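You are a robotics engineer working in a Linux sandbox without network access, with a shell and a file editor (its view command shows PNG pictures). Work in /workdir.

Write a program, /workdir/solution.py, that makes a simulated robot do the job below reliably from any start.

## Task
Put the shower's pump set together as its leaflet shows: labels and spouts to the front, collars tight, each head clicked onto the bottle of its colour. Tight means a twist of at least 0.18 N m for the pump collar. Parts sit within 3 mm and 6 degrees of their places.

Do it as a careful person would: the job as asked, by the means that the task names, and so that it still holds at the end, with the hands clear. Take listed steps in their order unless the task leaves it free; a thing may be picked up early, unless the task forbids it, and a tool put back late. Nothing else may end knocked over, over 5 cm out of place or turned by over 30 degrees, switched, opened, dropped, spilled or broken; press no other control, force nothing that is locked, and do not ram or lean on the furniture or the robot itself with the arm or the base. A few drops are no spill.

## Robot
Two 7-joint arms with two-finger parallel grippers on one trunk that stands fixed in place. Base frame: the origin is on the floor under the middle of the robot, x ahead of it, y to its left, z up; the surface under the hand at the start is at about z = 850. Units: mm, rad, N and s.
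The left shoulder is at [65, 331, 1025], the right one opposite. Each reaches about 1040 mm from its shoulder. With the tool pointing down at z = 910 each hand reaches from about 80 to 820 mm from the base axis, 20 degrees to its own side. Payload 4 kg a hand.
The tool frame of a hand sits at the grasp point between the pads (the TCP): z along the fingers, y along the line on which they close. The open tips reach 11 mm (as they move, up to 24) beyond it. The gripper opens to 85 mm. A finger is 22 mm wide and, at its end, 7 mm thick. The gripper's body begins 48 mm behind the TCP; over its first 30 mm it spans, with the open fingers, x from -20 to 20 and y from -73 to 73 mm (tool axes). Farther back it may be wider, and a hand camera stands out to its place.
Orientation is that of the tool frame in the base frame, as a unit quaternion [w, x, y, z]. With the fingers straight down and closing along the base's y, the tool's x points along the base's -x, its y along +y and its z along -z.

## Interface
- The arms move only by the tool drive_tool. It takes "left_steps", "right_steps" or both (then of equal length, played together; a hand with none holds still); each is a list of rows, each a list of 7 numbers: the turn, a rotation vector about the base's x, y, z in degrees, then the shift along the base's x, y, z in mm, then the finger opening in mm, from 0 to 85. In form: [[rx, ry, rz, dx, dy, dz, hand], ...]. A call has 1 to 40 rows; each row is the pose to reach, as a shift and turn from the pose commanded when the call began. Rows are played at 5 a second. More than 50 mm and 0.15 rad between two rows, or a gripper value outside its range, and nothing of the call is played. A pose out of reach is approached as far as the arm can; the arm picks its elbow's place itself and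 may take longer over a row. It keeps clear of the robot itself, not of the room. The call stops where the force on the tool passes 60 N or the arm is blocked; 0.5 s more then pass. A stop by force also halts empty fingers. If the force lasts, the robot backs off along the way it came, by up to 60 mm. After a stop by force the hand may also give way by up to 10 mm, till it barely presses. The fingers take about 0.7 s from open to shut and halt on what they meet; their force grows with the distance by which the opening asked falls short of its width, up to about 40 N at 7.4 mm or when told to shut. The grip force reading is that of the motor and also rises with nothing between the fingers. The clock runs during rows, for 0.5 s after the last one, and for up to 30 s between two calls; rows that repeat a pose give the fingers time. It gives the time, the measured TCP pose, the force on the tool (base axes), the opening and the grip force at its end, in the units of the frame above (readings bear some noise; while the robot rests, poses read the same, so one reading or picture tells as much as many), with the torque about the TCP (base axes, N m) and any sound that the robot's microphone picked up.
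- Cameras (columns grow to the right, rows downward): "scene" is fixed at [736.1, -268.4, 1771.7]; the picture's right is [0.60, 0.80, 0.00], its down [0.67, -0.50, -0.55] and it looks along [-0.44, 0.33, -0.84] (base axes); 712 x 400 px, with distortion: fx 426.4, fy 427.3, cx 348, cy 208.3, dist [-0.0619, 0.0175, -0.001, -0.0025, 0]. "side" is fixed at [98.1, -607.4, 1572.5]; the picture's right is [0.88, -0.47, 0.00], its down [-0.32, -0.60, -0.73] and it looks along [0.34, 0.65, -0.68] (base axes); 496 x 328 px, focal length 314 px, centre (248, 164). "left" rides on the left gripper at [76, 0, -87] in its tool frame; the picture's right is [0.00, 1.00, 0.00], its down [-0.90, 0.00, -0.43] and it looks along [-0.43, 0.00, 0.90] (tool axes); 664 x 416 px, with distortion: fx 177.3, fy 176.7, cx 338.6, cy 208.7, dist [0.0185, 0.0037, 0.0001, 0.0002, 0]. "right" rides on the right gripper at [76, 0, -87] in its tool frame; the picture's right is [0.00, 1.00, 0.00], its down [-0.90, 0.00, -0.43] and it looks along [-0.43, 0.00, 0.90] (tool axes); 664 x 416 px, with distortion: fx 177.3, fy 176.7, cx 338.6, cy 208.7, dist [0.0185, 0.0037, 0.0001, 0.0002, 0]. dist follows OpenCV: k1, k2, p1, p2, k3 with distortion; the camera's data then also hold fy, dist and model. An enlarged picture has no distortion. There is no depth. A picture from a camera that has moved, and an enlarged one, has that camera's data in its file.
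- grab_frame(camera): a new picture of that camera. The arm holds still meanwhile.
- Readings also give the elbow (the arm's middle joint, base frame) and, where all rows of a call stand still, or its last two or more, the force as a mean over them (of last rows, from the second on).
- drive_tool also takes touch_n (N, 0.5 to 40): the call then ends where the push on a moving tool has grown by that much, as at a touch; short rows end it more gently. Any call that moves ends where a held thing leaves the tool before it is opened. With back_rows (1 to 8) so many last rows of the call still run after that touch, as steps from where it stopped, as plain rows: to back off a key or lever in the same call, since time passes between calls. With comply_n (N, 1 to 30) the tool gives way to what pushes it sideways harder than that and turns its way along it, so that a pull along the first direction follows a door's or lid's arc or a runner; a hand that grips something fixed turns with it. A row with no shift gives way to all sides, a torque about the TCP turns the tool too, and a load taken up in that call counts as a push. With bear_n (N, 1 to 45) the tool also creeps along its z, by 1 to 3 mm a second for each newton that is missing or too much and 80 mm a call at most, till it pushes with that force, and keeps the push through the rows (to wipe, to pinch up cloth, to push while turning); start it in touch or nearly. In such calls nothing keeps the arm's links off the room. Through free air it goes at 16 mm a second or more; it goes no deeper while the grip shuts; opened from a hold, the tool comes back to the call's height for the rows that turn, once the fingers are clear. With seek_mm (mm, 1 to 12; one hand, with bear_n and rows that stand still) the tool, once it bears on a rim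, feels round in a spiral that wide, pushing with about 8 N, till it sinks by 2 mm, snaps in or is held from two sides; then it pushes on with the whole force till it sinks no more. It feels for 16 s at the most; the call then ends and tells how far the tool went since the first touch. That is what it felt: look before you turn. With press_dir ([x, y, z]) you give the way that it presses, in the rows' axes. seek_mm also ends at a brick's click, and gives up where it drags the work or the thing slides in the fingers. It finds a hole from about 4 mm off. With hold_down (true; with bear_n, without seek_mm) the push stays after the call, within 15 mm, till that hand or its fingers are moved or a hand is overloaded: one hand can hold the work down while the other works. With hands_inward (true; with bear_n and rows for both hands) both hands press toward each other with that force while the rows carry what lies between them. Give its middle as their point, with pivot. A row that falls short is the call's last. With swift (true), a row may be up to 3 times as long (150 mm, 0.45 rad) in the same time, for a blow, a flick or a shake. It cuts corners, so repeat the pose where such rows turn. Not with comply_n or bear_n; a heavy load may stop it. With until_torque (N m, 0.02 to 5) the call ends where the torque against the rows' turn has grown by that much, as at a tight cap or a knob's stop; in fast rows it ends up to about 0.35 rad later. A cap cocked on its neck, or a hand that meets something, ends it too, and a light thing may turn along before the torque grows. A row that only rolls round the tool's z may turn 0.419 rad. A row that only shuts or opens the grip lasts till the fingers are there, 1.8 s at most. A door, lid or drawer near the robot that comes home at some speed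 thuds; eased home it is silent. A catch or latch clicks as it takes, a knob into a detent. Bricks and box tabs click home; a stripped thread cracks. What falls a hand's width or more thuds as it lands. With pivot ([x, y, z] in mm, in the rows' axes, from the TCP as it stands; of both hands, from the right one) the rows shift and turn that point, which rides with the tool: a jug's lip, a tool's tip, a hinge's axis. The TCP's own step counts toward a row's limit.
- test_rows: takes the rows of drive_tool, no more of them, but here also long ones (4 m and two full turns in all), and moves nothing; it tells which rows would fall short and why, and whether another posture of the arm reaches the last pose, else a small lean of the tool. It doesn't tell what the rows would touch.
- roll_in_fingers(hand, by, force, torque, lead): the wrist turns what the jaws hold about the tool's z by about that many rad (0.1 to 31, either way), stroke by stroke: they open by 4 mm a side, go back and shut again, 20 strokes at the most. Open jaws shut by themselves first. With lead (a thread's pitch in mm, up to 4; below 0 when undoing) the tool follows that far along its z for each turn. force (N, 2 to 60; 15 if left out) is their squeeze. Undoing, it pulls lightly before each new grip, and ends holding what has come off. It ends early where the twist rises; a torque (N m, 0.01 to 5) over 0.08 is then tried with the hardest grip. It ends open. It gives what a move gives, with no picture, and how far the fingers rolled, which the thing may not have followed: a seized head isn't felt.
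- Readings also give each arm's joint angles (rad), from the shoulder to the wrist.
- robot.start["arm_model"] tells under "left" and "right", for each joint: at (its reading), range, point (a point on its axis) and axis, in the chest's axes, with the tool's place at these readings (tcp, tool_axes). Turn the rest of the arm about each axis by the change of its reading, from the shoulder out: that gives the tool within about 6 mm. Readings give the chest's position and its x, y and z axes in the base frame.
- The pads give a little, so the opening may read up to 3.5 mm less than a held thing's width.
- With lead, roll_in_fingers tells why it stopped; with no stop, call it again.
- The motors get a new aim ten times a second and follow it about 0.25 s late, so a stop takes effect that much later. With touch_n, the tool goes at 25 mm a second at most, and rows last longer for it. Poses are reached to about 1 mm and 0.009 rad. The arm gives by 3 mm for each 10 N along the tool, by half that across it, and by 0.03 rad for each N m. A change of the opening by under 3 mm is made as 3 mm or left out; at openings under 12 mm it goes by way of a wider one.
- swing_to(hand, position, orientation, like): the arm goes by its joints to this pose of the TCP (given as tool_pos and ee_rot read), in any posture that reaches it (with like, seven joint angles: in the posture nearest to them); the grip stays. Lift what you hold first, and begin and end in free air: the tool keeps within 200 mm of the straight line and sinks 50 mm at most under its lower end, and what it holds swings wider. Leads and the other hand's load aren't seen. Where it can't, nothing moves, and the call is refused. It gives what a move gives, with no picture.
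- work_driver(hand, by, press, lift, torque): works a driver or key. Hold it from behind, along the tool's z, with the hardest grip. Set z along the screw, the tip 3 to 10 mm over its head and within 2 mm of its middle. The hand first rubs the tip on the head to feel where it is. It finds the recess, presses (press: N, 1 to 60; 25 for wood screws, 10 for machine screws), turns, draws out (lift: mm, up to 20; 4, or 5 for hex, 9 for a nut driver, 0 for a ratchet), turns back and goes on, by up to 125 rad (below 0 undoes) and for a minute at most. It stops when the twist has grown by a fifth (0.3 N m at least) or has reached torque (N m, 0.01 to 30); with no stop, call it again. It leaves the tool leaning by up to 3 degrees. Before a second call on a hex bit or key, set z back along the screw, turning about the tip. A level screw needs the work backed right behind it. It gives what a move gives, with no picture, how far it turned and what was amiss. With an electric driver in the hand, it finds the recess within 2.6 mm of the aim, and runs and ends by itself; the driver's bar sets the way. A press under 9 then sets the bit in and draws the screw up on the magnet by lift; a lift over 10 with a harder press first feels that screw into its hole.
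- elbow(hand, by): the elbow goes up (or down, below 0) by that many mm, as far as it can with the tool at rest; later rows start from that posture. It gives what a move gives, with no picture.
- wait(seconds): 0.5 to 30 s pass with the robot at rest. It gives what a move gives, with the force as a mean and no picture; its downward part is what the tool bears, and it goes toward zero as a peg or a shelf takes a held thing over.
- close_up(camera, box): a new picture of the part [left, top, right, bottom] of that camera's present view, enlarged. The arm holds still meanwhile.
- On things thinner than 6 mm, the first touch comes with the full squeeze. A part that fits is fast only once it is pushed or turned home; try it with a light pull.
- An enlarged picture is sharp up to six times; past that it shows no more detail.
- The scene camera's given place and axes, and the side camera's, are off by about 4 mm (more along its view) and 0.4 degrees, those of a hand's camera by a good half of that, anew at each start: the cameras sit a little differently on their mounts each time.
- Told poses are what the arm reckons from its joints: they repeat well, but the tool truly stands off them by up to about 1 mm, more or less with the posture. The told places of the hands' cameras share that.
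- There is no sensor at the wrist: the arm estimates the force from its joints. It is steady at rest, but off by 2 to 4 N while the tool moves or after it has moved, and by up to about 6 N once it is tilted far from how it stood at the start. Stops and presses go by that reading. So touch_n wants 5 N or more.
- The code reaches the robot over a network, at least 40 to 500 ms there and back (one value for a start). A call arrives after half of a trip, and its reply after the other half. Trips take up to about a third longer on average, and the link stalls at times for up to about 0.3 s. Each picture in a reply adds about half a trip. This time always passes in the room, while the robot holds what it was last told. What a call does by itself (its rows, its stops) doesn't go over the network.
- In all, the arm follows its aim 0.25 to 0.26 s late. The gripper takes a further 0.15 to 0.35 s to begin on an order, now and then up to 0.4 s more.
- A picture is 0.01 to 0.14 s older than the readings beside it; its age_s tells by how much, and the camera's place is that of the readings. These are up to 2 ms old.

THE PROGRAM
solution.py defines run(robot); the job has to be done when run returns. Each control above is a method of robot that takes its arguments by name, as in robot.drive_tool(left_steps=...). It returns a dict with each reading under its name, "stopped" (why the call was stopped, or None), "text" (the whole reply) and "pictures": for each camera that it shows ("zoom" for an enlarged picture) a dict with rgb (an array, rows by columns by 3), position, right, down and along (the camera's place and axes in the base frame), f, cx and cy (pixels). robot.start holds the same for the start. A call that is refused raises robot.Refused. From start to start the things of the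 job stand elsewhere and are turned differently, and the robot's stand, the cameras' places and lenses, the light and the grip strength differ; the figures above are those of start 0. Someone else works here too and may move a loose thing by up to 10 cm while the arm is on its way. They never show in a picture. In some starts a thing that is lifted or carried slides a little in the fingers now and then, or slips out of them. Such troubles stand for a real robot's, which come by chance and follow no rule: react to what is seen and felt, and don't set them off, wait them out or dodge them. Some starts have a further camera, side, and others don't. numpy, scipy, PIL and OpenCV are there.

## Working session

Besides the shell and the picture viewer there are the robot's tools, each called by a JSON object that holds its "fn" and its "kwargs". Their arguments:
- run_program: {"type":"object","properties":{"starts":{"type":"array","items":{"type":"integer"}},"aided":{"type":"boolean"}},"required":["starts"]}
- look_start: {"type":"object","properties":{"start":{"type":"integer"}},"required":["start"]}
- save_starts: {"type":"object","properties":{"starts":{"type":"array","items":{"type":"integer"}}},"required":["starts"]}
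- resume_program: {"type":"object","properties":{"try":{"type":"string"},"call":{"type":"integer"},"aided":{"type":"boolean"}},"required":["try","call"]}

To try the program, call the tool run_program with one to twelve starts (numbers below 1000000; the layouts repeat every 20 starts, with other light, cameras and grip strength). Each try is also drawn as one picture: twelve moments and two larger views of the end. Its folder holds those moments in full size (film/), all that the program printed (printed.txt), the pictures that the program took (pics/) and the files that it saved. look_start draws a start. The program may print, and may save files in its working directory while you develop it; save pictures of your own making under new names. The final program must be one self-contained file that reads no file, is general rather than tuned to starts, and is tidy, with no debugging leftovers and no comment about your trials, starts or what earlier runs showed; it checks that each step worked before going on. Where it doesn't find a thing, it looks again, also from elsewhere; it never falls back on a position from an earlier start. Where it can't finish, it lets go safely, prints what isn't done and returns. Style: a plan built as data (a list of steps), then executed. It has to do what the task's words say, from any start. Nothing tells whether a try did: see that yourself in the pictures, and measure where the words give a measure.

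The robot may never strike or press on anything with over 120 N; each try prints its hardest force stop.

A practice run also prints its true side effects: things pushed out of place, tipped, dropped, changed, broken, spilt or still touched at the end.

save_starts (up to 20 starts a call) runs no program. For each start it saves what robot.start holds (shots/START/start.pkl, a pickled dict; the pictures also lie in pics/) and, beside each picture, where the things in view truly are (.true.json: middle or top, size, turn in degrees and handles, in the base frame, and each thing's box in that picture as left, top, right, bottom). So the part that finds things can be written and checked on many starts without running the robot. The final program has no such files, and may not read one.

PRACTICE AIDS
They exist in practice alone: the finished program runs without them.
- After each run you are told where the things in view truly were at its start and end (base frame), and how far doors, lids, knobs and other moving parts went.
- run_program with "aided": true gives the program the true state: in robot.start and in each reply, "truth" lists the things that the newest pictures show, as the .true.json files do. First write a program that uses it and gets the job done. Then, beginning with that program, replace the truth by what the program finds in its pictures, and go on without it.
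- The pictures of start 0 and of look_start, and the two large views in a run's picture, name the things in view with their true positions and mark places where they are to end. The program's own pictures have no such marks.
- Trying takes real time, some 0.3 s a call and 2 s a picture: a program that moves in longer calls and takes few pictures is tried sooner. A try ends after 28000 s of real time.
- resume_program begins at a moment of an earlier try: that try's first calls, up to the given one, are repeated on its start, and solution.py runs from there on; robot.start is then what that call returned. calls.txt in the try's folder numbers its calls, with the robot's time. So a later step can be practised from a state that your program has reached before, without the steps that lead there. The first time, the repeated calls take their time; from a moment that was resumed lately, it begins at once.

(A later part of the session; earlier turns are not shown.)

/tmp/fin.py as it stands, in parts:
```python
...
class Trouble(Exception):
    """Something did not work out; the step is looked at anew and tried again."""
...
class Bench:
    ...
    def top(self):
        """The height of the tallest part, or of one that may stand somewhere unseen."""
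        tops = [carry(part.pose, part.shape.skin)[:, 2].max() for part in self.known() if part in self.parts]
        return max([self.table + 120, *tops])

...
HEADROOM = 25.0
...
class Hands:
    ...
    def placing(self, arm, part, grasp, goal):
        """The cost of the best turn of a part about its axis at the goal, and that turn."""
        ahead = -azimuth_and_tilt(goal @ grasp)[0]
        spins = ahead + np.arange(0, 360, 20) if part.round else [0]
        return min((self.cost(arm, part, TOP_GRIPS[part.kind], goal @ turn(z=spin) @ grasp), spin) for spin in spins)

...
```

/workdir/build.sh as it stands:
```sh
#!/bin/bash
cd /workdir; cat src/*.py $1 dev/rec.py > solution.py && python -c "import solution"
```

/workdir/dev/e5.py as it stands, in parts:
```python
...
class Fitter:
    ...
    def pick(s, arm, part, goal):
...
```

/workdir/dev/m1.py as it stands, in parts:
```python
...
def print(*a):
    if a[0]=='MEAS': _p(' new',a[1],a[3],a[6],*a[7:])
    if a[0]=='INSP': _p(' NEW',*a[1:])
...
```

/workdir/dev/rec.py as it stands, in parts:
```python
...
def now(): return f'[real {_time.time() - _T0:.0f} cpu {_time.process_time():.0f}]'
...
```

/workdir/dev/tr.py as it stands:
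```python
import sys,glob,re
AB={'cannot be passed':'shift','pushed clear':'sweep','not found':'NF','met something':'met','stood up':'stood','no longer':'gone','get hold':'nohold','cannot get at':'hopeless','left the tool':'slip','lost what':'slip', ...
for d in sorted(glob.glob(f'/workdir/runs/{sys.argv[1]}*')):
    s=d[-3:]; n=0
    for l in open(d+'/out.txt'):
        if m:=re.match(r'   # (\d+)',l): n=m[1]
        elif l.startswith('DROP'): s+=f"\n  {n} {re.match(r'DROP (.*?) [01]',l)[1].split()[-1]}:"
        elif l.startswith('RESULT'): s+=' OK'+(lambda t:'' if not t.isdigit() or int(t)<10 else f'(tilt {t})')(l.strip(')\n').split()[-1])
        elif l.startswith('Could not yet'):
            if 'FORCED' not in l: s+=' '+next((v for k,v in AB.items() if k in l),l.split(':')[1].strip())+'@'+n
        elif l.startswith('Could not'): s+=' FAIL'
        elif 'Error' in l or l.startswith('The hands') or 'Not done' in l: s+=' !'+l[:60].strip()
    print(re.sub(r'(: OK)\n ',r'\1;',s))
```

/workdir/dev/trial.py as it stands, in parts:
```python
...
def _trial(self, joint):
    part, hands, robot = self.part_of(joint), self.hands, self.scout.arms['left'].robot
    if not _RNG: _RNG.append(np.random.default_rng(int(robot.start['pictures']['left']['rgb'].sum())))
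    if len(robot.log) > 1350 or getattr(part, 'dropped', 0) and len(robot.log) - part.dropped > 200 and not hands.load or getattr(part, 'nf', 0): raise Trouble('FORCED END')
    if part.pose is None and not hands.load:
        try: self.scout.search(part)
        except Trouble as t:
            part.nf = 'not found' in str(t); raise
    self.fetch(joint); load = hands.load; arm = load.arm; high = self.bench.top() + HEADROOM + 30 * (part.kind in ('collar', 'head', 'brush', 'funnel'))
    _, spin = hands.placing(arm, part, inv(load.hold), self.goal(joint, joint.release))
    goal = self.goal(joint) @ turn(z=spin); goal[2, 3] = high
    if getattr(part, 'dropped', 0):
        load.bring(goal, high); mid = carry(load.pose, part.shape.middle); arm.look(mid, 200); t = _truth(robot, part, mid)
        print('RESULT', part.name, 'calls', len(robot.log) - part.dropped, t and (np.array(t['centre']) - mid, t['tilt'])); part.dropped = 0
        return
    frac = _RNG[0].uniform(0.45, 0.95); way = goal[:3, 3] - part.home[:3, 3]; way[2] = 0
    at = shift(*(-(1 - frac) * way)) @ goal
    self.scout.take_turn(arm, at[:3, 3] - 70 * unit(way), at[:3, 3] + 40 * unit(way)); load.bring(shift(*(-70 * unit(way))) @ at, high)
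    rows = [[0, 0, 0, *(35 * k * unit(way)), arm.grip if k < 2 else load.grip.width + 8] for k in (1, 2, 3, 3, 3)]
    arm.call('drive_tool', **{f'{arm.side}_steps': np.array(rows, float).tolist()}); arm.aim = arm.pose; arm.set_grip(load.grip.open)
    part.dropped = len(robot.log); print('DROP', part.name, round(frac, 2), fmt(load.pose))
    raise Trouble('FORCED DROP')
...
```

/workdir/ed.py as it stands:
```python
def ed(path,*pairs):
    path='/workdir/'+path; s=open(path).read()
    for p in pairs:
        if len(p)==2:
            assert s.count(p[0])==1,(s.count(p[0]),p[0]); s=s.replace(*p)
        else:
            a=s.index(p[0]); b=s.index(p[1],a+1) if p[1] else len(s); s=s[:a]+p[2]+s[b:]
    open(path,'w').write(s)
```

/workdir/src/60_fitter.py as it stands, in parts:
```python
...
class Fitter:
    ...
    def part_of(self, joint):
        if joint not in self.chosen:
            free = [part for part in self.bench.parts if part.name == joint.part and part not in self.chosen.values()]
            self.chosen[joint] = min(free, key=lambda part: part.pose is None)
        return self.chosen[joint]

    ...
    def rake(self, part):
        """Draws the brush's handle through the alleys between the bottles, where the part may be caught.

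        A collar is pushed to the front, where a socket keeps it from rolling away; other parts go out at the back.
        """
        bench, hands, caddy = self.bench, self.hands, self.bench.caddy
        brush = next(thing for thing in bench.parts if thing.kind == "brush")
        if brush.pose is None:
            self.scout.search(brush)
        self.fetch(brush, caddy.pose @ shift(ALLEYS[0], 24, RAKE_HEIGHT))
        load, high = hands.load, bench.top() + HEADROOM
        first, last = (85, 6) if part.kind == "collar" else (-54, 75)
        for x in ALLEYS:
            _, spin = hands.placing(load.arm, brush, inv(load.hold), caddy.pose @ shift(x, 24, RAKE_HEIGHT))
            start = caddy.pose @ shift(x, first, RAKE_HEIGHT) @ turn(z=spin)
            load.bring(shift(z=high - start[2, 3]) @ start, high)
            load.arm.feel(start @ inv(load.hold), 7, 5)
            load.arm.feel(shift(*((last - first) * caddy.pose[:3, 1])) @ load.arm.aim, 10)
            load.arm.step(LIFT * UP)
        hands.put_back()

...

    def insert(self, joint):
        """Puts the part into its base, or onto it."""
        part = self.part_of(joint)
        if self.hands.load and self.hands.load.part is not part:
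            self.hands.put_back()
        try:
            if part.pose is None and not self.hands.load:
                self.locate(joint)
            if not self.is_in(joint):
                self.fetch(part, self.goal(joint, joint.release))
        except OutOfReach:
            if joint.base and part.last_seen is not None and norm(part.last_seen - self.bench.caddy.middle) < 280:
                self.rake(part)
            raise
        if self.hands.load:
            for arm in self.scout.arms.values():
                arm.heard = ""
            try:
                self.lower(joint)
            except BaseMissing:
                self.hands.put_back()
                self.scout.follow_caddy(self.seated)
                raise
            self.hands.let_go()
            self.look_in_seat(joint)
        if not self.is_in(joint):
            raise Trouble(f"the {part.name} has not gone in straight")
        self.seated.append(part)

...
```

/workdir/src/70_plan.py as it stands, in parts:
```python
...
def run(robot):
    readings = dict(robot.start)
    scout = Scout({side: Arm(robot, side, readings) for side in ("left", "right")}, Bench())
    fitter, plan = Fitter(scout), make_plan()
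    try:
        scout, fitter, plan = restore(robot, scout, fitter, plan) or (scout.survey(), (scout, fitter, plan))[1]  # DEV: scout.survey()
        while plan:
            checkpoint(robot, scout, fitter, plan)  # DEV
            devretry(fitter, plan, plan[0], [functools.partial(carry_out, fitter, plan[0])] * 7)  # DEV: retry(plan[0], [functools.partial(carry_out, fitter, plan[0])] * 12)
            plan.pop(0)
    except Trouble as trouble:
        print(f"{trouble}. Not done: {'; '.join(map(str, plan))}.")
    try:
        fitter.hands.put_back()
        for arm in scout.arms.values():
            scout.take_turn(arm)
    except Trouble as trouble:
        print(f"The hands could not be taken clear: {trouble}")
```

```bash
cd /workdir && python - <<'E'
from ed import ed
ed('src/60_fitter.py',
('''    def insert(self, joint):
        """Puts the part into its base, or onto it."""
        part = self.part_of(joint)
''','''    def pick(self, joint):
        """Gets the part into a hand, unless it has entered its base already."""
        part = self.part_of(joint)
'''),
('''                self.rake(part)
            raise
        if self.hands.load:
''','''                self.rake(part)
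            raise

    def insert(self, joint):
        """Puts the part into its base, or onto it."""
        part = self.part_of(joint)
        self.pick(joint)
        if self.hands.load:
'''))
ed('dev/trial.py',
('''    if len(robot.log) > 1350 or''','''    _, spin = hands.placing(arm''','''    if len(robot.log) > 1400 or getattr(part, 'dropped', 0) and len(robot.log) - part.dropped > 420 and not hands.load or getattr(part, 'nf', 0) > 1: raise Trouble('FORCED END')
    try: self.pick(joint)
    except Trouble as t:
        part.nf = getattr(part, 'nf', 0) + ('not found' in str(t)); raise
    if not hands.load: print('RESULT', part.name, 'IN SEAT 99'); part.dropped = 0; raise Trouble('FORCED END')
    load = hands.load; arm = load.arm; high = self.bench.top() + HEADROOM + 30 * (part.kind in ('collar', 'head', 'brush', 'funnel'))
'''),
("t['tilt'])); part.dropped = 0","t['tilt'])); part.dropped = part.nf = 0"))
ed('dev/tr.py',("        elif l.startswith('RESULT')","        elif l.startswith('RAKE'): s+=' RAKE'\n        elif l.startswith('RESULT')"))
ed('src/60_fitter.py',('''        brush = next(thing''','''        print("RAKE", part.name, part.last_seen, now())  # DEV
        brush = next(thing'''))
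ed('src/70_plan.py',("plan[0])] * 7)  # DEV","plan[0])] * 10)  # DEV"))
E
./build.sh dev/trial.py && python final.py /tmp/fin.py && cat dev/trial.py | sed -n 20,40p
```

```text
2277 lines
def _trial(self, joint):
    part, hands, robot = self.part_of(joint), self.hands, self.scout.arms['left'].robot
    if not _RNG: _RNG.append(np.random.default_rng(int(robot.start['pictures']['left']['rgb'].sum())))
    if len(robot.log) > 1400 or getattr(part, 'dropped', 0) and len(robot.log) - part.dropped > 420 and not hands.load or getattr(part, 'nf', 0) > 1: raise Trouble('FORCED END')
    try: self.pick(joint)
    except Trouble as t:
        part.nf = getattr(part, 'nf', 0) + ('not found' in str(t)); raise
    if not hands.load: print('RESULT', part.name, 'IN SEAT 99'); part.dropped = 0; raise Trouble('FORCED END')
    load = hands.load; arm = load.arm; high = self.bench.top() + HEADROOM + 30 * (part.kind in ('collar', 'head', 'brush', 'funnel'))
    _, spin = hands.placing(arm, part, inv(load.hold), self.goal(joint, joint.release))
    goal = self.goal(joint) @ turn(z=spin); goal[2, 3] = high
    if getattr(part, 'dropped', 0):
        load.bring(goal, high); mid = carry(load.pose, part.shape.middle); arm.look(mid, 200); t = _truth(robot, part, mid)
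        print('RESULT', part.name, 'calls', len(robot.log) - part.dropped, t and (np.array(t['centre']) - mid, t['tilt'])); part.dropped = part.nf = 0
        return
    frac = _RNG[0].uniform(0.45, 0.95); way = goal[:3, 3] - part.home[:3, 3]; way[2] = 0
    at = shift(*(-(1 - frac) * way)) @ goal
    self.scout.take_turn(arm, at[:3, 3] - 70 * unit(way), at[:3, 3] + 40 * unit(way)); load.bring(shift(*(-70 * unit(way))) @ at, high)
    rows = [[0, 0, 0, *(35 * k * unit(way)), arm.grip if k < 2 else load.grip.width + 8] for k in (1, 2, 3, 3, 3)]
    arm.call('drive_tool', **{f'{arm.side}_steps': np.array(rows, float).tolist()}); arm.aim = arm.pose; arm.set_grip(load.grip.open)
    part.dropped = len(robot.log); print('DROP', part.name, round(frac, 2), fmt(load.pose))
```

```bash
cd /workdir && ls runs | tail -4 && grep -c "_trial" solution.py && python -c "import solution; print('ok')"
```

```text
048_start309
048_start311
048_start313
048_start318
10
ok
```

{"fn": "run_program", "kwargs": {"starts": [235,302,304,307,309,311,313,318], "aided": true}}

```text
start 235: the program ran to its end; ended at 2881 s after 1024 calls; force stops 0; side effects: none; picture: runs/049_start235/film.png
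truly, at the start (base frame, mm): shower caddy base middle [379.0, 65.0, 872.0], turned 71.0 degrees; pump barrel middle [401.0, 249.0, 910.0], turned -90.0 degrees; pump spring middle [375.0, -379.0, 866.0], turned -31.0 degrees; pump piston middle [266.0, -227.0, 872.0], turned -141.0 degrees; empty shampoo bottle middle [482.0, 340.0, 912.0], turned -90.0 degrees; pump barrel middle [400.0, 311.0, 910.0], turned -90.0 degrees; pump spring middle [533.0, -155.0, 861.0], turned 156.0 degrees; pump piston middle [328.0, -253.0, 877.0], turned 175.0 degrees; empty conditioner bottle middle [482.0, 426.0, 912.0], turned -90.0 degrees; pump barrel middle [401.0, 374.0, 910.0], turned -90.0 degrees; pump spring middle [340.0, -319.0, 866.0], turned -59.0 degrees; pump piston middle [421.0, -207.0, 877.0], turned -168.0 degrees; empty body wash bottle middle [471.0, 261.0, 912.0], turned 80.0 degrees; refill funnel middle [269.0, 352.0, 878.0], turned -120.0 degrees; bottle brush middle [322.0, 360.0, 908.0], turned -90.0 degrees; pump collar middle [414.0, -170.0, 865.0], turned -90.0 degrees
truly, at the end (base frame, mm): shower caddy base middle [379.0, 65.0, 872.0], turned 71.0 degrees; pump barrel middle [401.0, 249.0, 910.0], turned -90.0 degrees; pump spring middle [375.0, -379.0, 866.0], turned -31.0 degrees; pump piston middle [266.0, -227.0, 872.0], turned -141.0 degrees; empty shampoo bottle middle [330.0, 1.0, 925.0], turned 71.0 degrees; pump barrel middle [400.0, 311.0, 910.0], turned -90.0 degrees; pump spring middle [533.0, -155.0, 861.0], turned 156.0 degrees; pump piston middle [328.0, -253.0, 877.0], turned 175.0 degrees; empty conditioner bottle middle [356.0, 74.0, 925.0], turned 71.0 degrees; pump barrel middle [401.0, 374.0, 910.0], turned -90.0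 degrees; pump spring middle [340.0, -319.0, 866.0], turned -59.0 degrees; pump piston middle [421.0, -207.0, 877.0], turned -168.0 degrees; empty body wash bottle middle [382.0, 145.0, 925.0], turned 71.0 degrees; refill funnel middle [269.0, 352.0, 878.0], turned -120.0 degrees; bottle brush middle [322.0, 360.0, 908.0], turned -94.0 degrees; pump collar middle [414.0, -170.0, 865.0], turned -90.0 degrees

start 302: the program ran to its end; ended at 1446 s after 550 calls; force stops 0; side effects: none; picture: runs/049_start302/film.png
truly, at the start (base frame, mm): shower caddy base middle [352.0, -48.0, 872.0], turned -18.0 degrees; pump barrel middle [351.0, 197.0, 910.0], turned -89.0 degrees; pump spring middle [313.0, -287.0, 866.0], turned 2.0 degrees; pump piston middle [216.0, -206.0, 872.0], turned -102.0 degrees; empty shampoo bottle middle [430.0, 290.0, 912.0], turned -89.0 degrees; pump barrel middle [349.0, 261.0, 910.0], turned -89.0 degrees; pump spring middle [264.0, -377.0, 866.0], turned 172.0 degrees; pump piston middle [318.0, -405.0, 877.0], turned 153.0 degrees; empty conditioner bottle middle [429.0, 376.0, 912.0], turned -89.0 degrees; pump barrel middle [349.0, 323.0, 910.0], turned -89.0 degrees; pump spring middle [264.0, -287.0, 866.0], turned 82.0 degrees; pump piston middle [406.0, -425.0, 877.0], turned 78.0 degrees; empty body wash bottle middle [432.0, 204.0, 912.0], turned -89.0 degrees; refill funnel middle [210.0, 298.0, 878.0], turned -69.0 degrees; bottle brush middle [270.0, 307.0, 908.0], turned -89.0 degrees; pump collar middle [364.0, -220.0, 865.0], turned -90.0 degrees
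truly, at the end (base frame, mm): shower caddy base middle [352.0, -48.0, 872.0], turned -18.0 degrees; pump barrel middle [351.0, 197.0, 910.0], turned -89.0 degrees; pump spring middle [313.0, -287.0, 866.0], turned 2.0 degrees; pump piston middle [203.0, -232.0, 855.0], turned -15.0 degrees; empty shampoo bottle middle [286.0, 0.0, 925.0], turned -18.0 degrees; pump barrel middle [349.0, 261.0, 910.0], turned -89.0 degrees; pump spring middle [264.0, -377.0, 866.0], turned 172.0 degrees; pump piston middle [318.0, -405.0, 877.0], turned 153.0 degrees; empty conditioner bottle middle [359.0, -25.0, 925.0], turned -18.0 degrees; pump barrel middle [349.0, 323.0, 910.0], turned -89.0 degrees; pump spring middle [264.0, -287.0, 866.0], turned 83.0 degrees; pump piston middle [406.0, -425.0, 877.0], turned 78.0 degrees; empty body wash bottle middle [431.0, -49.0, 925.0], turned -18.0 degrees; refill funnel middle [210.0, 298.0, 878.0], turned -69.0 degrees; bottle brush middle [270.0, 307.0, 908.0], turned -89.0 degrees; pump collar middle [364.0, -221.0, 865.0], turned -131.0 degrees

start 304: the program ran to its end; ended at 3847 s after 1388 calls; force stops 0; side effects: none; picture: runs/049_start304/film.png
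truly, at the start (base frame, mm): shower caddy base middle [396.0, -57.0, 872.0], turned -45.0 degrees; pump barrel middle [401.0, 149.0, 910.0], turned -90.0 degrees; pump spring middle [534.0, -337.0, 861.0], turned 41.0 degrees; pump piston middle [314.0, -438.0, 877.0], turned -62.0 degrees; empty shampoo bottle middle [482.0, 240.0, 912.0], turned -90.0 degrees; pump barrel middle [400.0, 212.0, 910.0], turned -90.0 degrees; pump spring middle [456.0, -222.0, 861.0], turned 137.0 degrees; pump piston middle [346.0, -249.0, 877.0], turned -141.0 degrees; empty conditioner bottle middle [482.0, 326.0, 912.0], turned -90.0 degrees; pump barrel middle [401.0, 275.0, 910.0], turned -90.0 degrees; pump spring middle [506.0, -448.0, 866.0], turned -99.0 degrees; pump piston middle [369.0, -425.0, 877.0], turned -55.0 degrees; empty body wash bottle middle [482.0, 154.0, 912.0], turned -90.0 degrees; refill funnel middle [283.0, 163.0, 883.0], turned -15.0 degrees; bottle brush middle [322.0, 260.0, 908.0], turned -90.0 degrees; pump collar middle [413.0, -255.0, 865.0], turned 31.0 degrees
truly, at the end (base frame, mm): shower caddy base middle [396.0, -57.0, 872.0], turned -45.0 degrees; pump barrel middle [401.0, 149.0, 910.0], turned -90.0 degrees; pump spring middle [534.0, -337.0, 861.0], turned 41.0 degrees; pump piston middle [314.0, -438.0, 877.0], turned -62.0 degrees; empty shampoo bottle middle [360.0, 14.0, 925.0], turned -45.0 degrees; pump barrel middle [400.0, 212.0, 910.0], turned -90.0 degrees; pump spring middle [456.0, -222.0, 861.0], turned 137.0 degrees; pump piston middle [346.0, -249.0, 877.0], turned -141.0 degrees; empty conditioner bottle middle [413.0, -40.0, 925.0], turned -45.0 degrees; pump barrel middle [401.0, 275.0, 910.0], turned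 -90.0 degrees; pump spring middle [506.0, -448.0, 866.0], turned -99.0 degrees; pump piston middle [369.0, -425.0, 877.0], turned -55.0 degrees; empty body wash bottle middle [466.0, -95.0, 925.0], turned -45.0 degrees; refill funnel middle [283.0, 163.0, 883.0], turned -15.0 degrees; bottle brush middle [370.0, 241.0, 908.0], turned -97.0 degrees; pump collar middle [413.0, -255.0, 865.0], turned 31.0 degrees

start 307: the program ran to its end; ended at 3266 s after 1017 calls; force stops 0; side effects: none; picture: runs/049_start307/film.png
truly, at the start (base frame, mm): shower caddy base middle [375.0, 54.0, 872.0], turned 56.0 degrees; pump barrel middle [351.0, 249.0, 910.0], turned -90.0 degrees; pump spring middle [301.0, -256.0, 866.0], turned -90.0 degrees; pump piston middle [271.0, -322.0, 877.0], turned 28.0 degrees; empty shampoo bottle middle [432.0, 340.0, 912.0], turned -90.0 degrees; pump barrel middle [350.0, 311.0, 910.0], turned -90.0 degrees; pump spring middle [327.0, -120.0, 861.0], turned 87.0 degrees; pump piston middle [277.0, -388.0, 877.0], turned 143.0 degrees; empty conditioner bottle middle [432.0, 426.0, 912.0], turned -90.0 degrees; pump barrel middle [351.0, 374.0, 910.0], turned -90.0 degrees; pump spring middle [277.0, -226.0, 866.0], turned 129.0 degrees; pump piston middle [292.0, -352.0, 877.0], turned -48.0 degrees; empty body wash bottle middle [432.0, 254.0, 912.0], turned -90.0 degrees; refill funnel middle [206.0, 202.0, 878.0], turned -48.0 degrees; bottle brush middle [272.0, 360.0, 908.0], turned -90.0 degrees; pump collar middle [361.0, -180.0, 865.0], turned -88.0 degrees
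truly, at the end (base frame, mm): shower caddy base middle [375.0, 54.0, 872.0], turned 56.0 degrees; pump barrel middle [351.0, 249.0, 910.0], turned -90.0 degrees; pump spring middle [301.0, -256.0, 866.0], turned -90.0 degrees; pump piston middle [271.0, -322.0, 877.0], turned 28.0 degrees; empty shampoo bottle middle [312.0, 4.0, 925.0], turned 56.0 degrees; pump barrel middle [350.0, 311.0, 910.0], turned -90.0 degrees; pump spring middle [322.0, -135.0, 861.0], turned 161.0 degrees; pump piston middle [277.0, -388.0, 877.0], turned 143.0 degrees; empty conditioner bottle middle [355.0, 68.0, 925.0], turned 57.0 degrees; pump barrel middle [351.0, 374.0, 910.0], turned -90.0 degrees; pump spring middle [277.0, -226.0, 866.0], turned 129.0 degrees; pump piston middle [292.0, -352.0, 877.0], turned -48.0 degrees; empty body wash bottle middle [397.0, 130.0, 925.0], turned 56.0 degrees; refill funnel middle [206.0, 202.0, 878.0], turned -48.0 degrees; bottle brush middle [272.0, 360.0, 908.0], turned -89.0 degrees; pump collar middle [346.0, -40.0, 878.0], turned 55.0 degrees

start 309: the program ran to its end; ended at 1848 s after 749 calls; force stops 0; side effects: pump collar on the floor; picture: runs/049_start309/film.png
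truly, at the start (base frame, mm): shower caddy base middle [381.0, -3.0, 872.0], turned 78.0 degrees; pump barrel middle [351.0, 199.0, 910.0], turned -90.0 degrees; pump spring middle [243.0, -181.0, 861.0], turned 167.0 degrees; pump piston middle [322.0, -389.0, 877.0], turned 67.0 degrees; empty shampoo bottle middle [439.0, 303.0, 912.0], turned 99.0 degrees; pump barrel middle [350.0, 261.0, 910.0], turned -90.0 degrees; pump spring middle [287.0, -346.0, 866.0], turned -35.0 degrees; pump piston middle [216.0, -350.0, 872.0], turned -1.0 degrees; empty conditioner bottle middle [432.0, 376.0, 912.0], turned -90.0 degrees; pump barrel middle [351.0, 324.0, 910.0], turned -90.0 degrees; pump spring middle [461.0, -427.0, 866.0], turned 161.0 degrees; pump piston middle [296.0, -401.0, 877.0], turned -171.0 degrees; empty body wash bottle middle [432.0, 204.0, 912.0], turned -90.0 degrees; refill funnel middle [205.0, 194.0, 878.0], turned -83.0 degrees; bottle brush middle [272.0, 310.0, 908.0], turned -90.0 degrees; pump collar middle [369.0, -243.0, 865.0], turned -88.0 degrees
truly, at the end (base frame, mm):

start 311: the program ran to its end; ended at 1878 s after 670 calls; force stops 0; side effects: none; picture: runs/049_start311/film.png
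truly, at the start (base frame, mm): shower caddy base middle [401.0, 51.0, 872.0], turned 162.0 degrees; pump barrel middle [401.0, 299.0, 910.0], turned -90.0 degrees; pump spring middle [397.0, -331.0, 866.0], turned 39.0 degrees; pump piston middle [442.0, -297.0, 877.0], turned -27.0 degrees; empty shampoo bottle middle [469.0, 384.0, 912.0], turned -63.0 degrees; pump barrel middle [400.0, 361.0, 910.0], turned -90.0 degrees; pump spring middle [523.0, -73.0, 861.0], turned -98.0 degrees; pump piston middle [267.0, -71.0, 872.0], turned 59.0 degrees; empty conditioner bottle middle [482.0, 476.0, 912.0], turned -90.0 degrees; pump barrel middle [401.0, 424.0, 910.0], turned -90.0 degrees; pump spring middle [315.0, -326.0, 866.0], turned 128.0 degrees; pump piston middle [333.0, -129.0, 877.0], turned -110.0 degrees; empty body wash bottle middle [482.0, 304.0, 912.0], turned -90.0 degrees; refill funnel middle [367.0, 199.0, 878.0], turned -133.0 degrees; bottle brush middle [322.0, 410.0, 908.0], turned -90.0 degrees; pump collar middle [423.0, -120.0, 865.0], turned -90.0 degrees
truly, at the end (base frame, mm): shower caddy base middle [401.0, 51.0, 872.0], turned 162.0 degrees; pump barrel middle [401.0, 299.0, 910.0], turned -90.0 degrees; pump spring middle [397.0, -331.0, 866.0], turned 39.0 degrees; pump piston middle [442.0, -297.0, 877.0], turned -27.0 degrees; empty shampoo bottle middle [465.0, 4.0, 925.0], turned 162.0 degrees; pump barrel middle [400.0, 361.0, 910.0], turned -90.0 degrees; pump spring middle [523.0, -73.0, 861.0], turned -98.0 degrees; pump piston middle [267.0, -71.0, 872.0], turned 59.0 degrees; empty conditioner bottle middle [394.0, 29.0, 925.0], turned 162.0 degrees; pump barrel middle [401.0, 424.0, 910.0], turned -90.0 degrees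; pump spring middle [315.0, -326.0, 866.0], turned 128.0 degrees; pump piston middle [333.0, -129.0, 877.0], turned -110.0 degrees; empty body wash bottle middle [321.0, 52.0, 925.0], turned 161.0 degrees; refill funnel middle [367.0, 199.0, 878.0], turned -133.0 degrees; bottle brush middle [322.0, 409.0, 908.0], turned -101.0 degrees; pump collar middle [401.0, -128.0, 865.0], turned -45.0 degrees

start 313: the program ran to its end; ended at 2908 s after 1027 calls; force stops 0; side effects: pump brush is still touched; picture: runs/049_start313/film.png
truly, at the start (base frame, mm): shower caddy base middle [393.0, -119.0, 872.0], turned 78.0 degrees; pump barrel middle [351.0, 99.0, 910.0], turned -90.0 degrees; pump spring middle [309.0, -514.0, 866.0], turned 83.0 degrees; pump piston middle [443.0, -289.0, 877.0], turned -81.0 degrees; empty shampoo bottle middle [432.0, 190.0, 912.0], turned -90.0 degrees; pump barrel middle [350.0, 161.0, 910.0], turned -90.0 degrees; pump spring middle [482.0, -398.0, 861.0], turned 12.0 degrees; pump piston middle [449.0, -501.0, 877.0], turned 155.0 degrees; empty conditioner bottle middle [432.0, 276.0, 912.0], turned -90.0 degrees; pump barrel middle [351.0, 224.0, 910.0], turned -90.0 degrees; pump spring middle [388.0, -517.0, 866.0], turned -7.0 degrees; pump piston middle [279.0, -529.0, 877.0], turned 179.0 degrees; empty body wash bottle middle [432.0, 104.0, 912.0], turned -90.0 degrees; refill funnel middle [247.0, -47.0, 878.0], turned 88.0 degrees; bottle brush middle [272.0, 210.0, 908.0], turned -90.0 degrees; pump collar middle [363.0, -335.0, 865.0], turned -105.0 degrees
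truly, at the end (base frame, mm): shower caddy base middle [393.0, -119.0, 872.0], turned 78.0 degrees; pump barrel middle [351.0, 99.0, 910.0], turned -90.0 degrees; pump spring middle [309.0, -514.0, 866.0], turned 83.0 degrees; pump piston middle [443.0, -289.0, 877.0], turned -81.0 degrees; empty shampoo bottle middle [353.0, -189.0, 925.0], turned 78.0 degrees; pump barrel middle [350.0, 161.0, 910.0], turned -90.0 degrees; pump spring middle [482.0, -398.0, 861.0], turned 12.0 degrees; pump piston middle [449.0, -501.0, 877.0], turned 155.0 degrees; empty conditioner bottle middle [369.0, -114.0, 925.0], turned 78.0 degrees; pump barrel middle [351.0, 224.0, 910.0], turned -90.0 degrees; pump spring middle [388.0, -517.0, 866.0], turned -7.0 degrees; pump piston middle [279.0, -529.0, 877.0], turned 178.0 degrees; empty body wash bottle middle [385.0, -41.0, 925.0], turned 78.0 degrees; refill funnel middle [247.0, -47.0, 878.0], turned 88.0 degrees; bottle brush middle [124.0, 169.0, 749.0], turned -93.0 degrees; pump collar middle [377.0, -156.0, 908.0], turned 179.0 degrees

start 318: the program ran to its end; ended at 3558 s after 1395 calls; force stops 0; side effects: none; picture: runs/049_start318/film.png
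truly, at the start (base frame, mm): shower caddy base middle [499.0, -65.0, 872.0], turned -91.0 degrees; pump barrel middle [451.0, 149.0, 910.0], turned -90.0 degrees; pump spring middle [403.0, -470.0, 866.0], turned -46.0 degrees; pump piston middle [579.0, -225.0, 872.0], turned 152.0 degrees; empty shampoo bottle middle [532.0, 240.0, 912.0], turned -90.0 degrees; pump barrel middle [450.0, 212.0, 910.0], turned -90.0 degrees; pump spring middle [346.0, -328.0, 866.0], turned 85.0 degrees; pump piston middle [410.0, -499.0, 877.0], turned -64.0 degrees; empty conditioner bottle middle [518.0, 338.0, 912.0], turned 6.0 degrees; pump barrel middle [451.0, 274.0, 910.0], turned -90.0 degrees; pump spring middle [512.0, -220.0, 861.0], turned -155.0 degrees; pump piston middle [433.0, -333.0, 877.0], turned -99.0 degrees; empty body wash bottle middle [532.0, 154.0, 912.0], turned -90.0 degrees; refill funnel middle [348.0, 35.0, 878.0], turned 94.0 degrees; bottle brush middle [372.0, 260.0, 908.0], turned -90.0 degrees; pump collar middle [473.0, -293.0, 865.0], turned -90.0 degrees
truly, at the end (base frame, mm): shower caddy base middle [499.0, -65.0, 872.0], turned -91.0 degrees; pump barrel middle [450.0, 150.0, 910.0], turned -90.0 degrees; pump spring middle [403.0, -470.0, 866.0], turned -46.0 degrees; pump piston middle [579.0, -225.0, 872.0], turned 152.0 degrees; empty shampoo bottle middle [523.0, 11.0, 925.0], turned -91.0 degrees; pump barrel middle [450.0, 212.0, 910.0], turned -90.0 degrees; pump spring middle [346.0, -328.0, 866.0], turned 85.0 degrees; pump piston middle [410.0, -499.0, 877.0], turned -64.0 degrees; empty conditioner bottle middle [523.0, -64.0, 925.0], turned -91.0 degrees; pump barrel middle [451.0, 275.0, 910.0], turned -90.0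 degrees; pump spring middle [512.0, -220.0, 861.0], turned -155.0 degrees; pump piston middle [433.0, -333.0, 877.0], turned -99.0 degrees; empty body wash bottle middle [522.0, -141.0, 925.0], turned -91.0 degrees; refill funnel middle [348.0, 35.0, 878.0], turned 94.0 degrees; bottle brush middle [373.0, 261.0, 908.0], turned -97.0 degrees; pump collar middle [473.0, -293.0, 865.0], turned -90.0 degrees
```

```bash
cd /workdir/dev && python tr.py 049
```

```text
235 slip@110
  168 collar: OK; 248 collar: OK; 361 collar: RAKE NF@493 RAKE NF@643 FAIL
  656 head: OK; 709 head: OK; 750 head: OK; 795 head: RAKE NF@967 OK
302
  149 collar: OK; 205 collar: OK; 258 collar: OK; 328 head: OK; 373 head: OK; 431 head: OK; 488 head: OK
304
  133 collar: OK; 185 collar: OK; 243 collar: the left hand was held up on its way.@281 the left hand was held up on its way.@409 RAKE the left hand was held up on its way.@575 RAKE NF@720 FAIL
  733 head: OK; 787 head: sweep@819 OK
  857 head: the right hand was held up on its way.@979 shift@1023 OK
  1080 head: sweep@1115 sweep@1148 sweep@1183 sweep@1216 sweep@1251 sweep@1284 sweep@1317 sweep@1352 sweep@1386 FAIL
307
  134 collar: OK; 183 collar: OK; 238 collar: short@265 the right hand was held up on its way.@292 the right hand was held up on its way.@319 the right hand was held up on its way.@348 the right hand was held up on its way.@375 the right hand was held up on its way.@402 the right hand was held up on its way.@429 the right hand was held up on its way.@456 the right hand was held up on its way.@485 FAIL
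  496 head: sweep@523 the right hand was held up on its way.@550 RAKE hopeless@595 RAKE hopeless@668 RAKE hopeless@743 RAKE hopeless@818 RAKE hopeless@916 RAKE hopeless@1015 FAIL
309
  148 collar: RAKE NF@323 RAKE NF@478 FAIL
  491 head: shift@531 OK
  581 head: OK; 636 head: OK; 688 head: OK
311
  137 collar: RAKE NF@259 OK
  326 collar: OK; 393 collar: OK slip@448
  461 head: OK; 503 head: OK; 557 head: OK; 614 head: OK
313
  145 collar: the right hand was held up on its way.@175 the right hand was held up on its way.@203 gone@223 the right hand was held up on its way.@251 the right hand was held up on its way.@278 RAKE slip@319 sweep@396 OK
  456 collar: the right hand was held up on its way.@490 the right hand was held up on its way.@518 the right hand was held up on its way.@548 RAKE NF@686 RAKE NF@815 FAIL
  826 head: OK; 865 head: OK; 906 head: OK; 970 head: OK
318
  142 collar: the right hand was held up on its way.@174 the right hand was held up on its way.@197 the right hand was held up on its way.@223 the right hand was held up on its way.@246 the right hand was held up on its way.@272 the right hand was held up on its way.@298 the right hand was held up on its way.@321 the right hand was held up on its way.@347 the right hand was held up on its way.@370 FAIL
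  381 head: RAKE short@517 RAKE short@691 RAKE short@825 RAKE short@963 RAKE short@1138 RAKE NF@1394 FAIL
```

View /workdir/runs/049_start313/film.png

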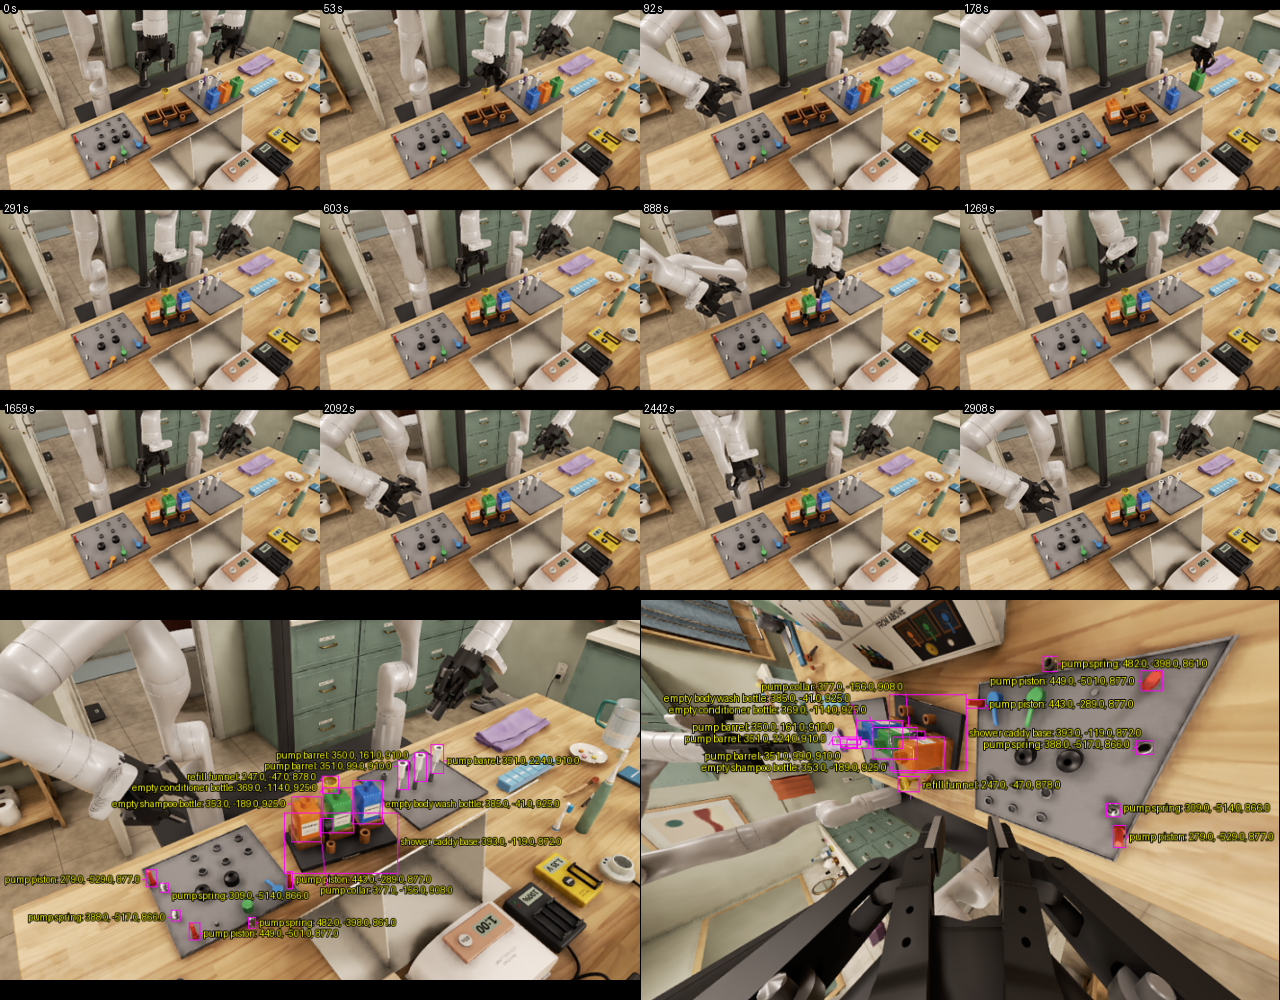

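```bash
cd /workdir && cat dev/show.sh dev/lk.py dev/where.py; grep -n -E "^(DROP|RAKE|REST|grasp|FOUND|EXAM|TRUTH|SEEN|Could|sweep|PICK|RESULT)" runs/049_start313/out.txt | sed -n 8,110p | cut -c1-190
```

```text
#!/bin/bash
# show.sh run from to : compact log between calls
awk -v a=$2 -v b=$3 '/^   # [0-9]+ /{n=$2} n>=a&&n<=b' /workdir/runs/$1/out.txt | grep -vE " pic |^homed|^slide|^stray|^STEP${4:+|$4}" | sed -E 's/ +/ /g; s/stops so far: [0-9]+(, the hardest at [0-9]+ N)?//; s/Tz [-0-9.]+ //; s/drive //; s/.touch_n.: //; s/ t [0-9.]+//; s/j7 [-0-9.]+//; s/; the commanded.*//; s/stopped in row//; s/\((left|right) hand\)//' | cut -c1-150
from lib import *
# lk.py RUN_start:from:to[:step] ... : a row of pictures each
rows=[]
for a in sys.argv[1:]:
    run,lo,hi,*st=a.split(':'); log=pickle.load(open('/workdir/runs/'+run.replace('_','_start')+'/log.pkl','rb')); ims=[]
    for i,e in enumerate(log):
        if int(lo)<=i<=int(hi) and e[0]=='close_up':
            im=cv2.imdecode(e[2]['pictures']['zoom']['png'],1); im=cv2.resize(np.uint8(255*(im/255)**.75),(320,200),interpolation=cv2.INTER_AREA); cv2.putText(im,f'{run[-3:]}:{i}',(2,12),0,.45,(255,0,255),1); ims.append(im)
    ims=ims[::int(st[0]) if st else 1][:12]
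    for k in range(0,len(ims),6): rows.append(np.hstack(ims[k:k+6]))
Image.fromarray(np.vstack([np.pad(r,((0,0),(0,1920-r.shape[1]),(0,0))) for r in rows])).save('/workdir/v/a.png')
from lib import *
import re
# where.py RUN : true places of dropped parts, per drop
def truths(log):
    for i,e in enumerate(log):
        T=e[2].get('truth')
        if T: yield i,(T['things'] if isinstance(T,dict) else T)
if __name__=='__main__':
  for d in sorted(glob.glob(f'/workdir/runs/{sys.argv[1]}*')):
    log=pickle.load(open(d+'/log.pkl','rb')); TT=list(truths(log)); n=0; drops=[]
    cad=[t for t in TT[0][1] if 'caddy' in t['name']][0]
    for l in open(d+'/out.txt'):
        if m:=re.match(r'   # (\d+)',l): n=int(m[1])
        elif l.startswith('DROP'): drops.append([n,re.match(r'DROP (.*?) [01]',l)[1],None,None])
        elif l.startswith('RESULT'): drops[-1][2:]=n,'OK'
        elif l.startswith('Could not') and not l.startswith('Could not yet') and drops and not drops[-1][2]: drops[-1][2:]=n,'FAIL'
    print(d[-3:],{k:v for k,v in cad.items() if k in('centre','turn')})
    for a,name,b,res in drops:
        if res=='OK': continue
        seen=[]; old={tuple(np.round(t['centre'])) for i,T in TT if i<a-8 for t in T if 'centre' in t}
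        for i,T in TT:
            if a<i<=(b or 1e9):
                for t in T:
                    if name.split()[-1] in t['name'] and ('head' not in name or name.split()[0] in t['name']) and 'centre' in t:
                        c=np.array(t['centre'])
                        if all(norm(c-o)>2 for o in old) and all(norm(c-s[1])>2 for s in seen): seen.append((i,c,t.get('tilt')))
        print('  ',a,name,b,res,seen)
189:PICK collar [ 363.03 -335.04  855.18] lean [ 0.06 -0.1 ] yaw 3.7 moved [-0.35  0.33 -0.01] 0.96
197:DROP collar 0.71 [ 368.32 -143.72 1036.88] lean [0.08 0.04] yaw -30.0
199:Could not yet trial the collar of the green bottle: FORCED DROP.
213:SEEN collar [ 358.17 -150.28  908.37] 0.59
222:EXAM collar [ 373.72 -147.63  904.81] lean [ 77.35 -16.46] yaw -102.5 0.85
223:TRUTH (array([ 372., -153.,  907.]), 101) err (array([-0.43, -4.73, -0.29]), 79)
224:FOUND collar [ 373.72 -147.63  904.81] lean [ 77.35 -16.46] yaw -102.5
225:grasp right 44.4 6 [-17.66  -0.03   9.41] lean [  0.14 -79.09] yaw -179.9
232:PICK collar [ 373.72 -147.63  904.81] lean [ 77.35 -16.46] yaw -102.5 moved [0. 0. 0.] 0.0
236:Could not yet trial the collar of the green bottle: the right hand was held up on its way.
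250:SEEN collar [ 368.93 -155.37  907.1 ] 0.69
262:EXAM collar [ 370.75 -163.76  908.91] lean [-99.4   21.14] yaw -102.4 0.95
263:TRUTH (array([ 372., -153.,  907.]), 102) err (array([ 0.89, -0.72, -0.29]), 102)
264:FOUND collar [ 370.75 -163.76  908.91] lean [-99.4   21.14] yaw -102.4
265:grasp right 52.4 6 [-17.02  -4.53   2.34] lean [ 26.2  -98.31] yaw -165.1
271:Could not yet trial the collar of the green bottle: the right hand was held up on its way.
285:SEEN collar [ 534.19 -158.04  871.25] 0.9
289:EXAM collar [ 522.49 -158.86  878.33] lean [ 0.15 92.18] yaw 101.4 0.71
290:TRUTH (array([ 372., -153.,  907.]), 101) err (array([160.98,  -5.86, -29.16]), 92)
291:FOUND collar [ 522.49 -158.86  878.33] lean [ 0.15 92.18] yaw 101.4
292:grasp right 46.6 6 [-17.67   3.3    5.31] lean [-16.92 -90.62] yaw 169.4
297:PICK collar [ 524.46 -162.13  878.33] lean [-5.31 92.03] yaw 104.8 moved [ 1.97 -3.27  0.  ] 0.35
299:Could not yet trial the collar of the green bottle: the collar is no longer where it was.
313:SEEN collar [ 372.65 -155.86  907.64] 0.83
325:EXAM collar [ 370.72 -163.82  908.9 ] lean [-98.59  20.9 ] yaw -103.6 0.95
326:TRUTH (array([ 372., -153.,  907.]), 101) err (array([ 0.85, -0.75, -0.15]), 101)
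327:FOUND collar [ 370.72 -163.82  908.9 ] lean [-98.59  20.9 ] yaw -103.6
328:grasp right 52.5 6 [-17.08  -4.48   2.59] lean [ 25.61 -97.62] yaw -165.3
334:Could not yet trial the collar of the green bottle: the right hand was held up on its way.
348:SEEN collar [ 362.93 -153.13  910.  ] 0.59
357:EXAM collar [ 374.16 -147.68  905.87] lean [ 76.97 -17.24] yaw -103.4 0.82
358:TRUTH (array([ 372., -153.,  907.]), 100) err (array([-0.1 , -4.75,  0.81]), 79)
359:FOUND collar [ 374.16 -147.68  905.87] lean [ 76.97 -17.24] yaw -103.4
360:grasp right 51.4 6 [-17.65  -0.05   9.47] lean [  0.2  -78.88] yaw -179.9
365:PICK collar [ 374.16 -147.68  905.87] lean [ 76.97 -17.24] yaw -103.4 moved [0. 0. 0.] 0.0
369:Could not yet trial the collar of the green bottle: the right hand was held up on its way.
383:SEEN collar [ 359.58 -153.    907.74] 0.6
392:EXAM collar [ 372.05 -146.33  909.8 ] lean [ 77.84 -15.94] yaw -101.6 0.8
393:TRUTH (array([ 372., -153.,  907.]), 101) err (array([-2.02, -3.46,  4.63]), 79)
394:FOUND collar [ 372.05 -146.33  909.8 ] lean [ 77.84 -15.94] yaw -101.6
395:RAKE collar [ 369.98 -156.46  911.63] [real 2318 cpu 551]
396:grasp left 0.4 95 [  0.     0.   108.73] lean [-0.  0.] yaw 0.0
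402:PICK brush [272.18 210.17 855.06] lean [0.27 0.06] yaw -3.9 moved [ 0.4  -0.21  0.  ] 0.73
416:REST brush [272.18 210.17 855.06] lean [0.27 0.06] yaw -3.9 [real 2433 cpu 552]
420:Could not yet trial the collar of the green bottle: the left arm was stopped: stopped in row 11 (left hand): the held thing left the tool; the commanded pose is now the measured one.
464:SEEN collar [365.22 -80.6  910.52] 0.61
479:EXAM collar [353.31 -73.11 868.07] lean [0.   0.03] yaw 0.0 -0.05
480:TRUTH (array([ 403., -153.,  902.]), 140) err False
481:SEEN collar [ 375.5  -148.99  909.48] 0.59
497:EXAM collar [ 405.3  -160.98  910.55] lean [-131.07  -31.77] yaw -55.6 0.76
498:TRUTH (array([ 403., -153.,  902.]), 140) err (array([ 0.59, -0.8 ,  1.08]), 135)
499:FOUND collar [ 405.3  -160.98  910.55] lean [-131.07  -31.77] yaw -55.6
500:sweep [ 419.02 -127.12  913.12] lean [-0.  0.] yaw -15.0 [ -5.18 -19.32] [59, 60, 61, 57] [real 3179 cpu 737]
507:Could not yet trial the collar of the green bottle: the collar had to be pushed clear first.
521:SEEN collar [ 534.56 -158.85  873.88] 0.76
525:EXAM collar [ 523.07 -159.09  884.57] lean [ 0.21 92.38] yaw 106.8 0.68
526:TRUTH (array([ 401., -155.,  902.]), 153) err False
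527:SEEN collar [ 401.01 -158.02  899.  ] 0.73
542:EXAM collar [ 403.6  -159.83  911.05] lean [-140.6   -60.36] yaw 30.2 0.89
543:TRUTH (array([ 401., -155.,  902.]), 153) err (array([ 0.8 , -0.41, -0.3 ]), 153)
544:FOUND collar [ 403.6  -159.83  911.05] lean [-140.6   -60.36] yaw 30.2
545:grasp right 5.5 6 [  0.37   0.29 -11.98] lean [-109.46  140.99] yaw 37.8
550:PICK collar [ 403.38 -159.77  911.04] lean [-141.73  -57.67] yaw 29.1 moved [-0.22  0.06 -0.01] 0.87
575:RESULT collar calls 307 (array([1.25, 0.53, 0.36]), 1)
581:DROP collar 0.75 [ 368.48 -135.27 1036.7 ] lean [-5.38 -2.95] yaw -135.4
583:Could not yet trial the collar of the green bottle: FORCED DROP.
601:SEEN collar [ 378.67 -156.12  906.51] 0.88
613:EXAM collar [ 378.66 -145.57  907.33] lean [92.29  2.28] yaw 67.3 0.94
614:TRUTH (array([ 378., -156.,  908.]), 91) err (array([ 0.92, -0.05, -1.18]), 92)
615:FOUND collar [ 378.66 -145.57  907.33] lean [92.29  2.28] yaw 67.3
616:grasp right 44.1 6 [-17.27   4.97   5.3 ] lean [-25.48 -88.65] yaw 164.0
621:PICK collar [ 377.3  -144.65  907.32] lean [92.26  1.14] yaw 66.2 moved [-1.35  0.92 -0.01] 0.88
625:Could not yet trial the collar of the green bottle: the right hand was held up on its way.
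639:SEEN collar [ 378.21 -156.5   906.78] 0.91
651:EXAM collar [ 378.81 -145.05  907.39] lean [92.2  -4.05] yaw 78.1 0.91
652:TRUTH (array([ 378., -156.,  908.]), 90) err (array([ 0.35,  0.47, -1.12]), 92)
653:FOUND collar [ 378.81 -145.05  907.39] lean [92.2  -4.05] yaw 78.1
654:grasp right 51.5 6 [-17.97   0.12   5.28] lean [ -0.61 -92.29] yaw -0.4
660:Could not yet trial the collar of the green bottle: the right hand was held up on its way.
674:SEEN collar [ 378.31 -156.23  906.98] 0.9
686:EXAM collar [ 378.66 -145.44  906.74] lean [91.44 -4.28] yaw 85.5 0.96
687:TRUTH (array([ 378., -156.,  908.]), 90) err (array([ 0.16,  0.08, -1.63]), 92)
688:FOUND collar [ 378.66 -145.44  906.74] lean [91.44 -4.28] yaw 85.5
689:grasp right 52.1 6 [-17.98   0.02   5.52] lean [ -0.08 -91.54] yaw -0.0
694:PICK collar [ 378.66 -145.44  906.74] lean [91.44 -4.28] yaw 85.5 moved [0. 0. 0.] 0.0
698:Could not yet trial the collar of the green bottle: the right hand was held up on its way.
712:SEEN collar [ 378.11 -155.97  906.91] 0.89
724:EXAM collar [ 379.05 -145.85  907.52] lean [90.86 -3.88] yaw 103.1 0.89
725:TRUTH (array([ 378., -156.,  908.]), 90) err (array([ 0.6 , -0.34, -0.74]), 91)
726:FOUND collar [ 379.05 -145.85  907.52] lean [90.86 -3.88] yaw 103.1
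727:RAKE collar [ 378.6  -156.34  907.26] [real 4835 cpu 1263]
779:SEEN brush [ 236.01 -331.71  865.42] 0.82
794:EXAM brush [ 236.37 -435.65  865.42] lean [-89.96   2.69] yaw 88.3 0.59
795:TRUTH (array([124., 169., 749.]), 87) err False
796:SEEN brush [315.02 147.67 907.07] 0.54
813:EXAM brush [372.12 130.43 855.07] lean [-0. -0.] yaw -5.7 0.41
814:TRUTH (array([124., 169., 749.]), 87) err False
836:SEEN brush [ 244.57 -385.64  865.42] 0.73
850:EXAM brush [ 303.36 -401.9   959.07] lean [0.   0.02] yaw 174.6 0.51
851:TRUTH (array([124., 169., 749.]), 87) err False
852:Could not yet trial the collar of the green bottle: the brush was not found.
868:SEEN collar [ 378.18 -155.98  906.57] 0.91
882:EXAM collar [ 378.75 -145.22  907.57] lean [91.31 -4.58] yaw 86.1 0.97
```

```bash
cd /workdir/dev && python where.py 049 2>&1 | cut -c1-420
```

```text
235 {'centre': [379.0, 65.0, 872.0]}
   361 collar 643 FAIL []
302 {'centre': [352.0, -48.0, 872.0]}
304 {'centre': [396.0, -57.0, 872.0]}
   243 collar 720 FAIL []
   1080 orange head 1386 FAIL []
307 {'centre': [375.0, 54.0, 872.0]}
   238 collar 485 FAIL [(239, array([354., -24., 878.]), 0)]
   496 orange head 1015 FAIL []
309 {'centre': [381.0, -3.0, 872.0]}
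   148 collar 478 FAIL [(149, array([285.,  25.,  11.]), 176)]
311 {'centre': [401.0, 51.0, 872.0]}
313 {'centre': [393.0, -119.0, 872.0]}
   456 collar 815 FAIL [(457, array([ 378., -156.,  908.]), 91)]
318 {'centre': [499.0, -65.0, 872.0]}
   142 collar 370 FAIL []
   381 orange head 1394 FAIL []
```

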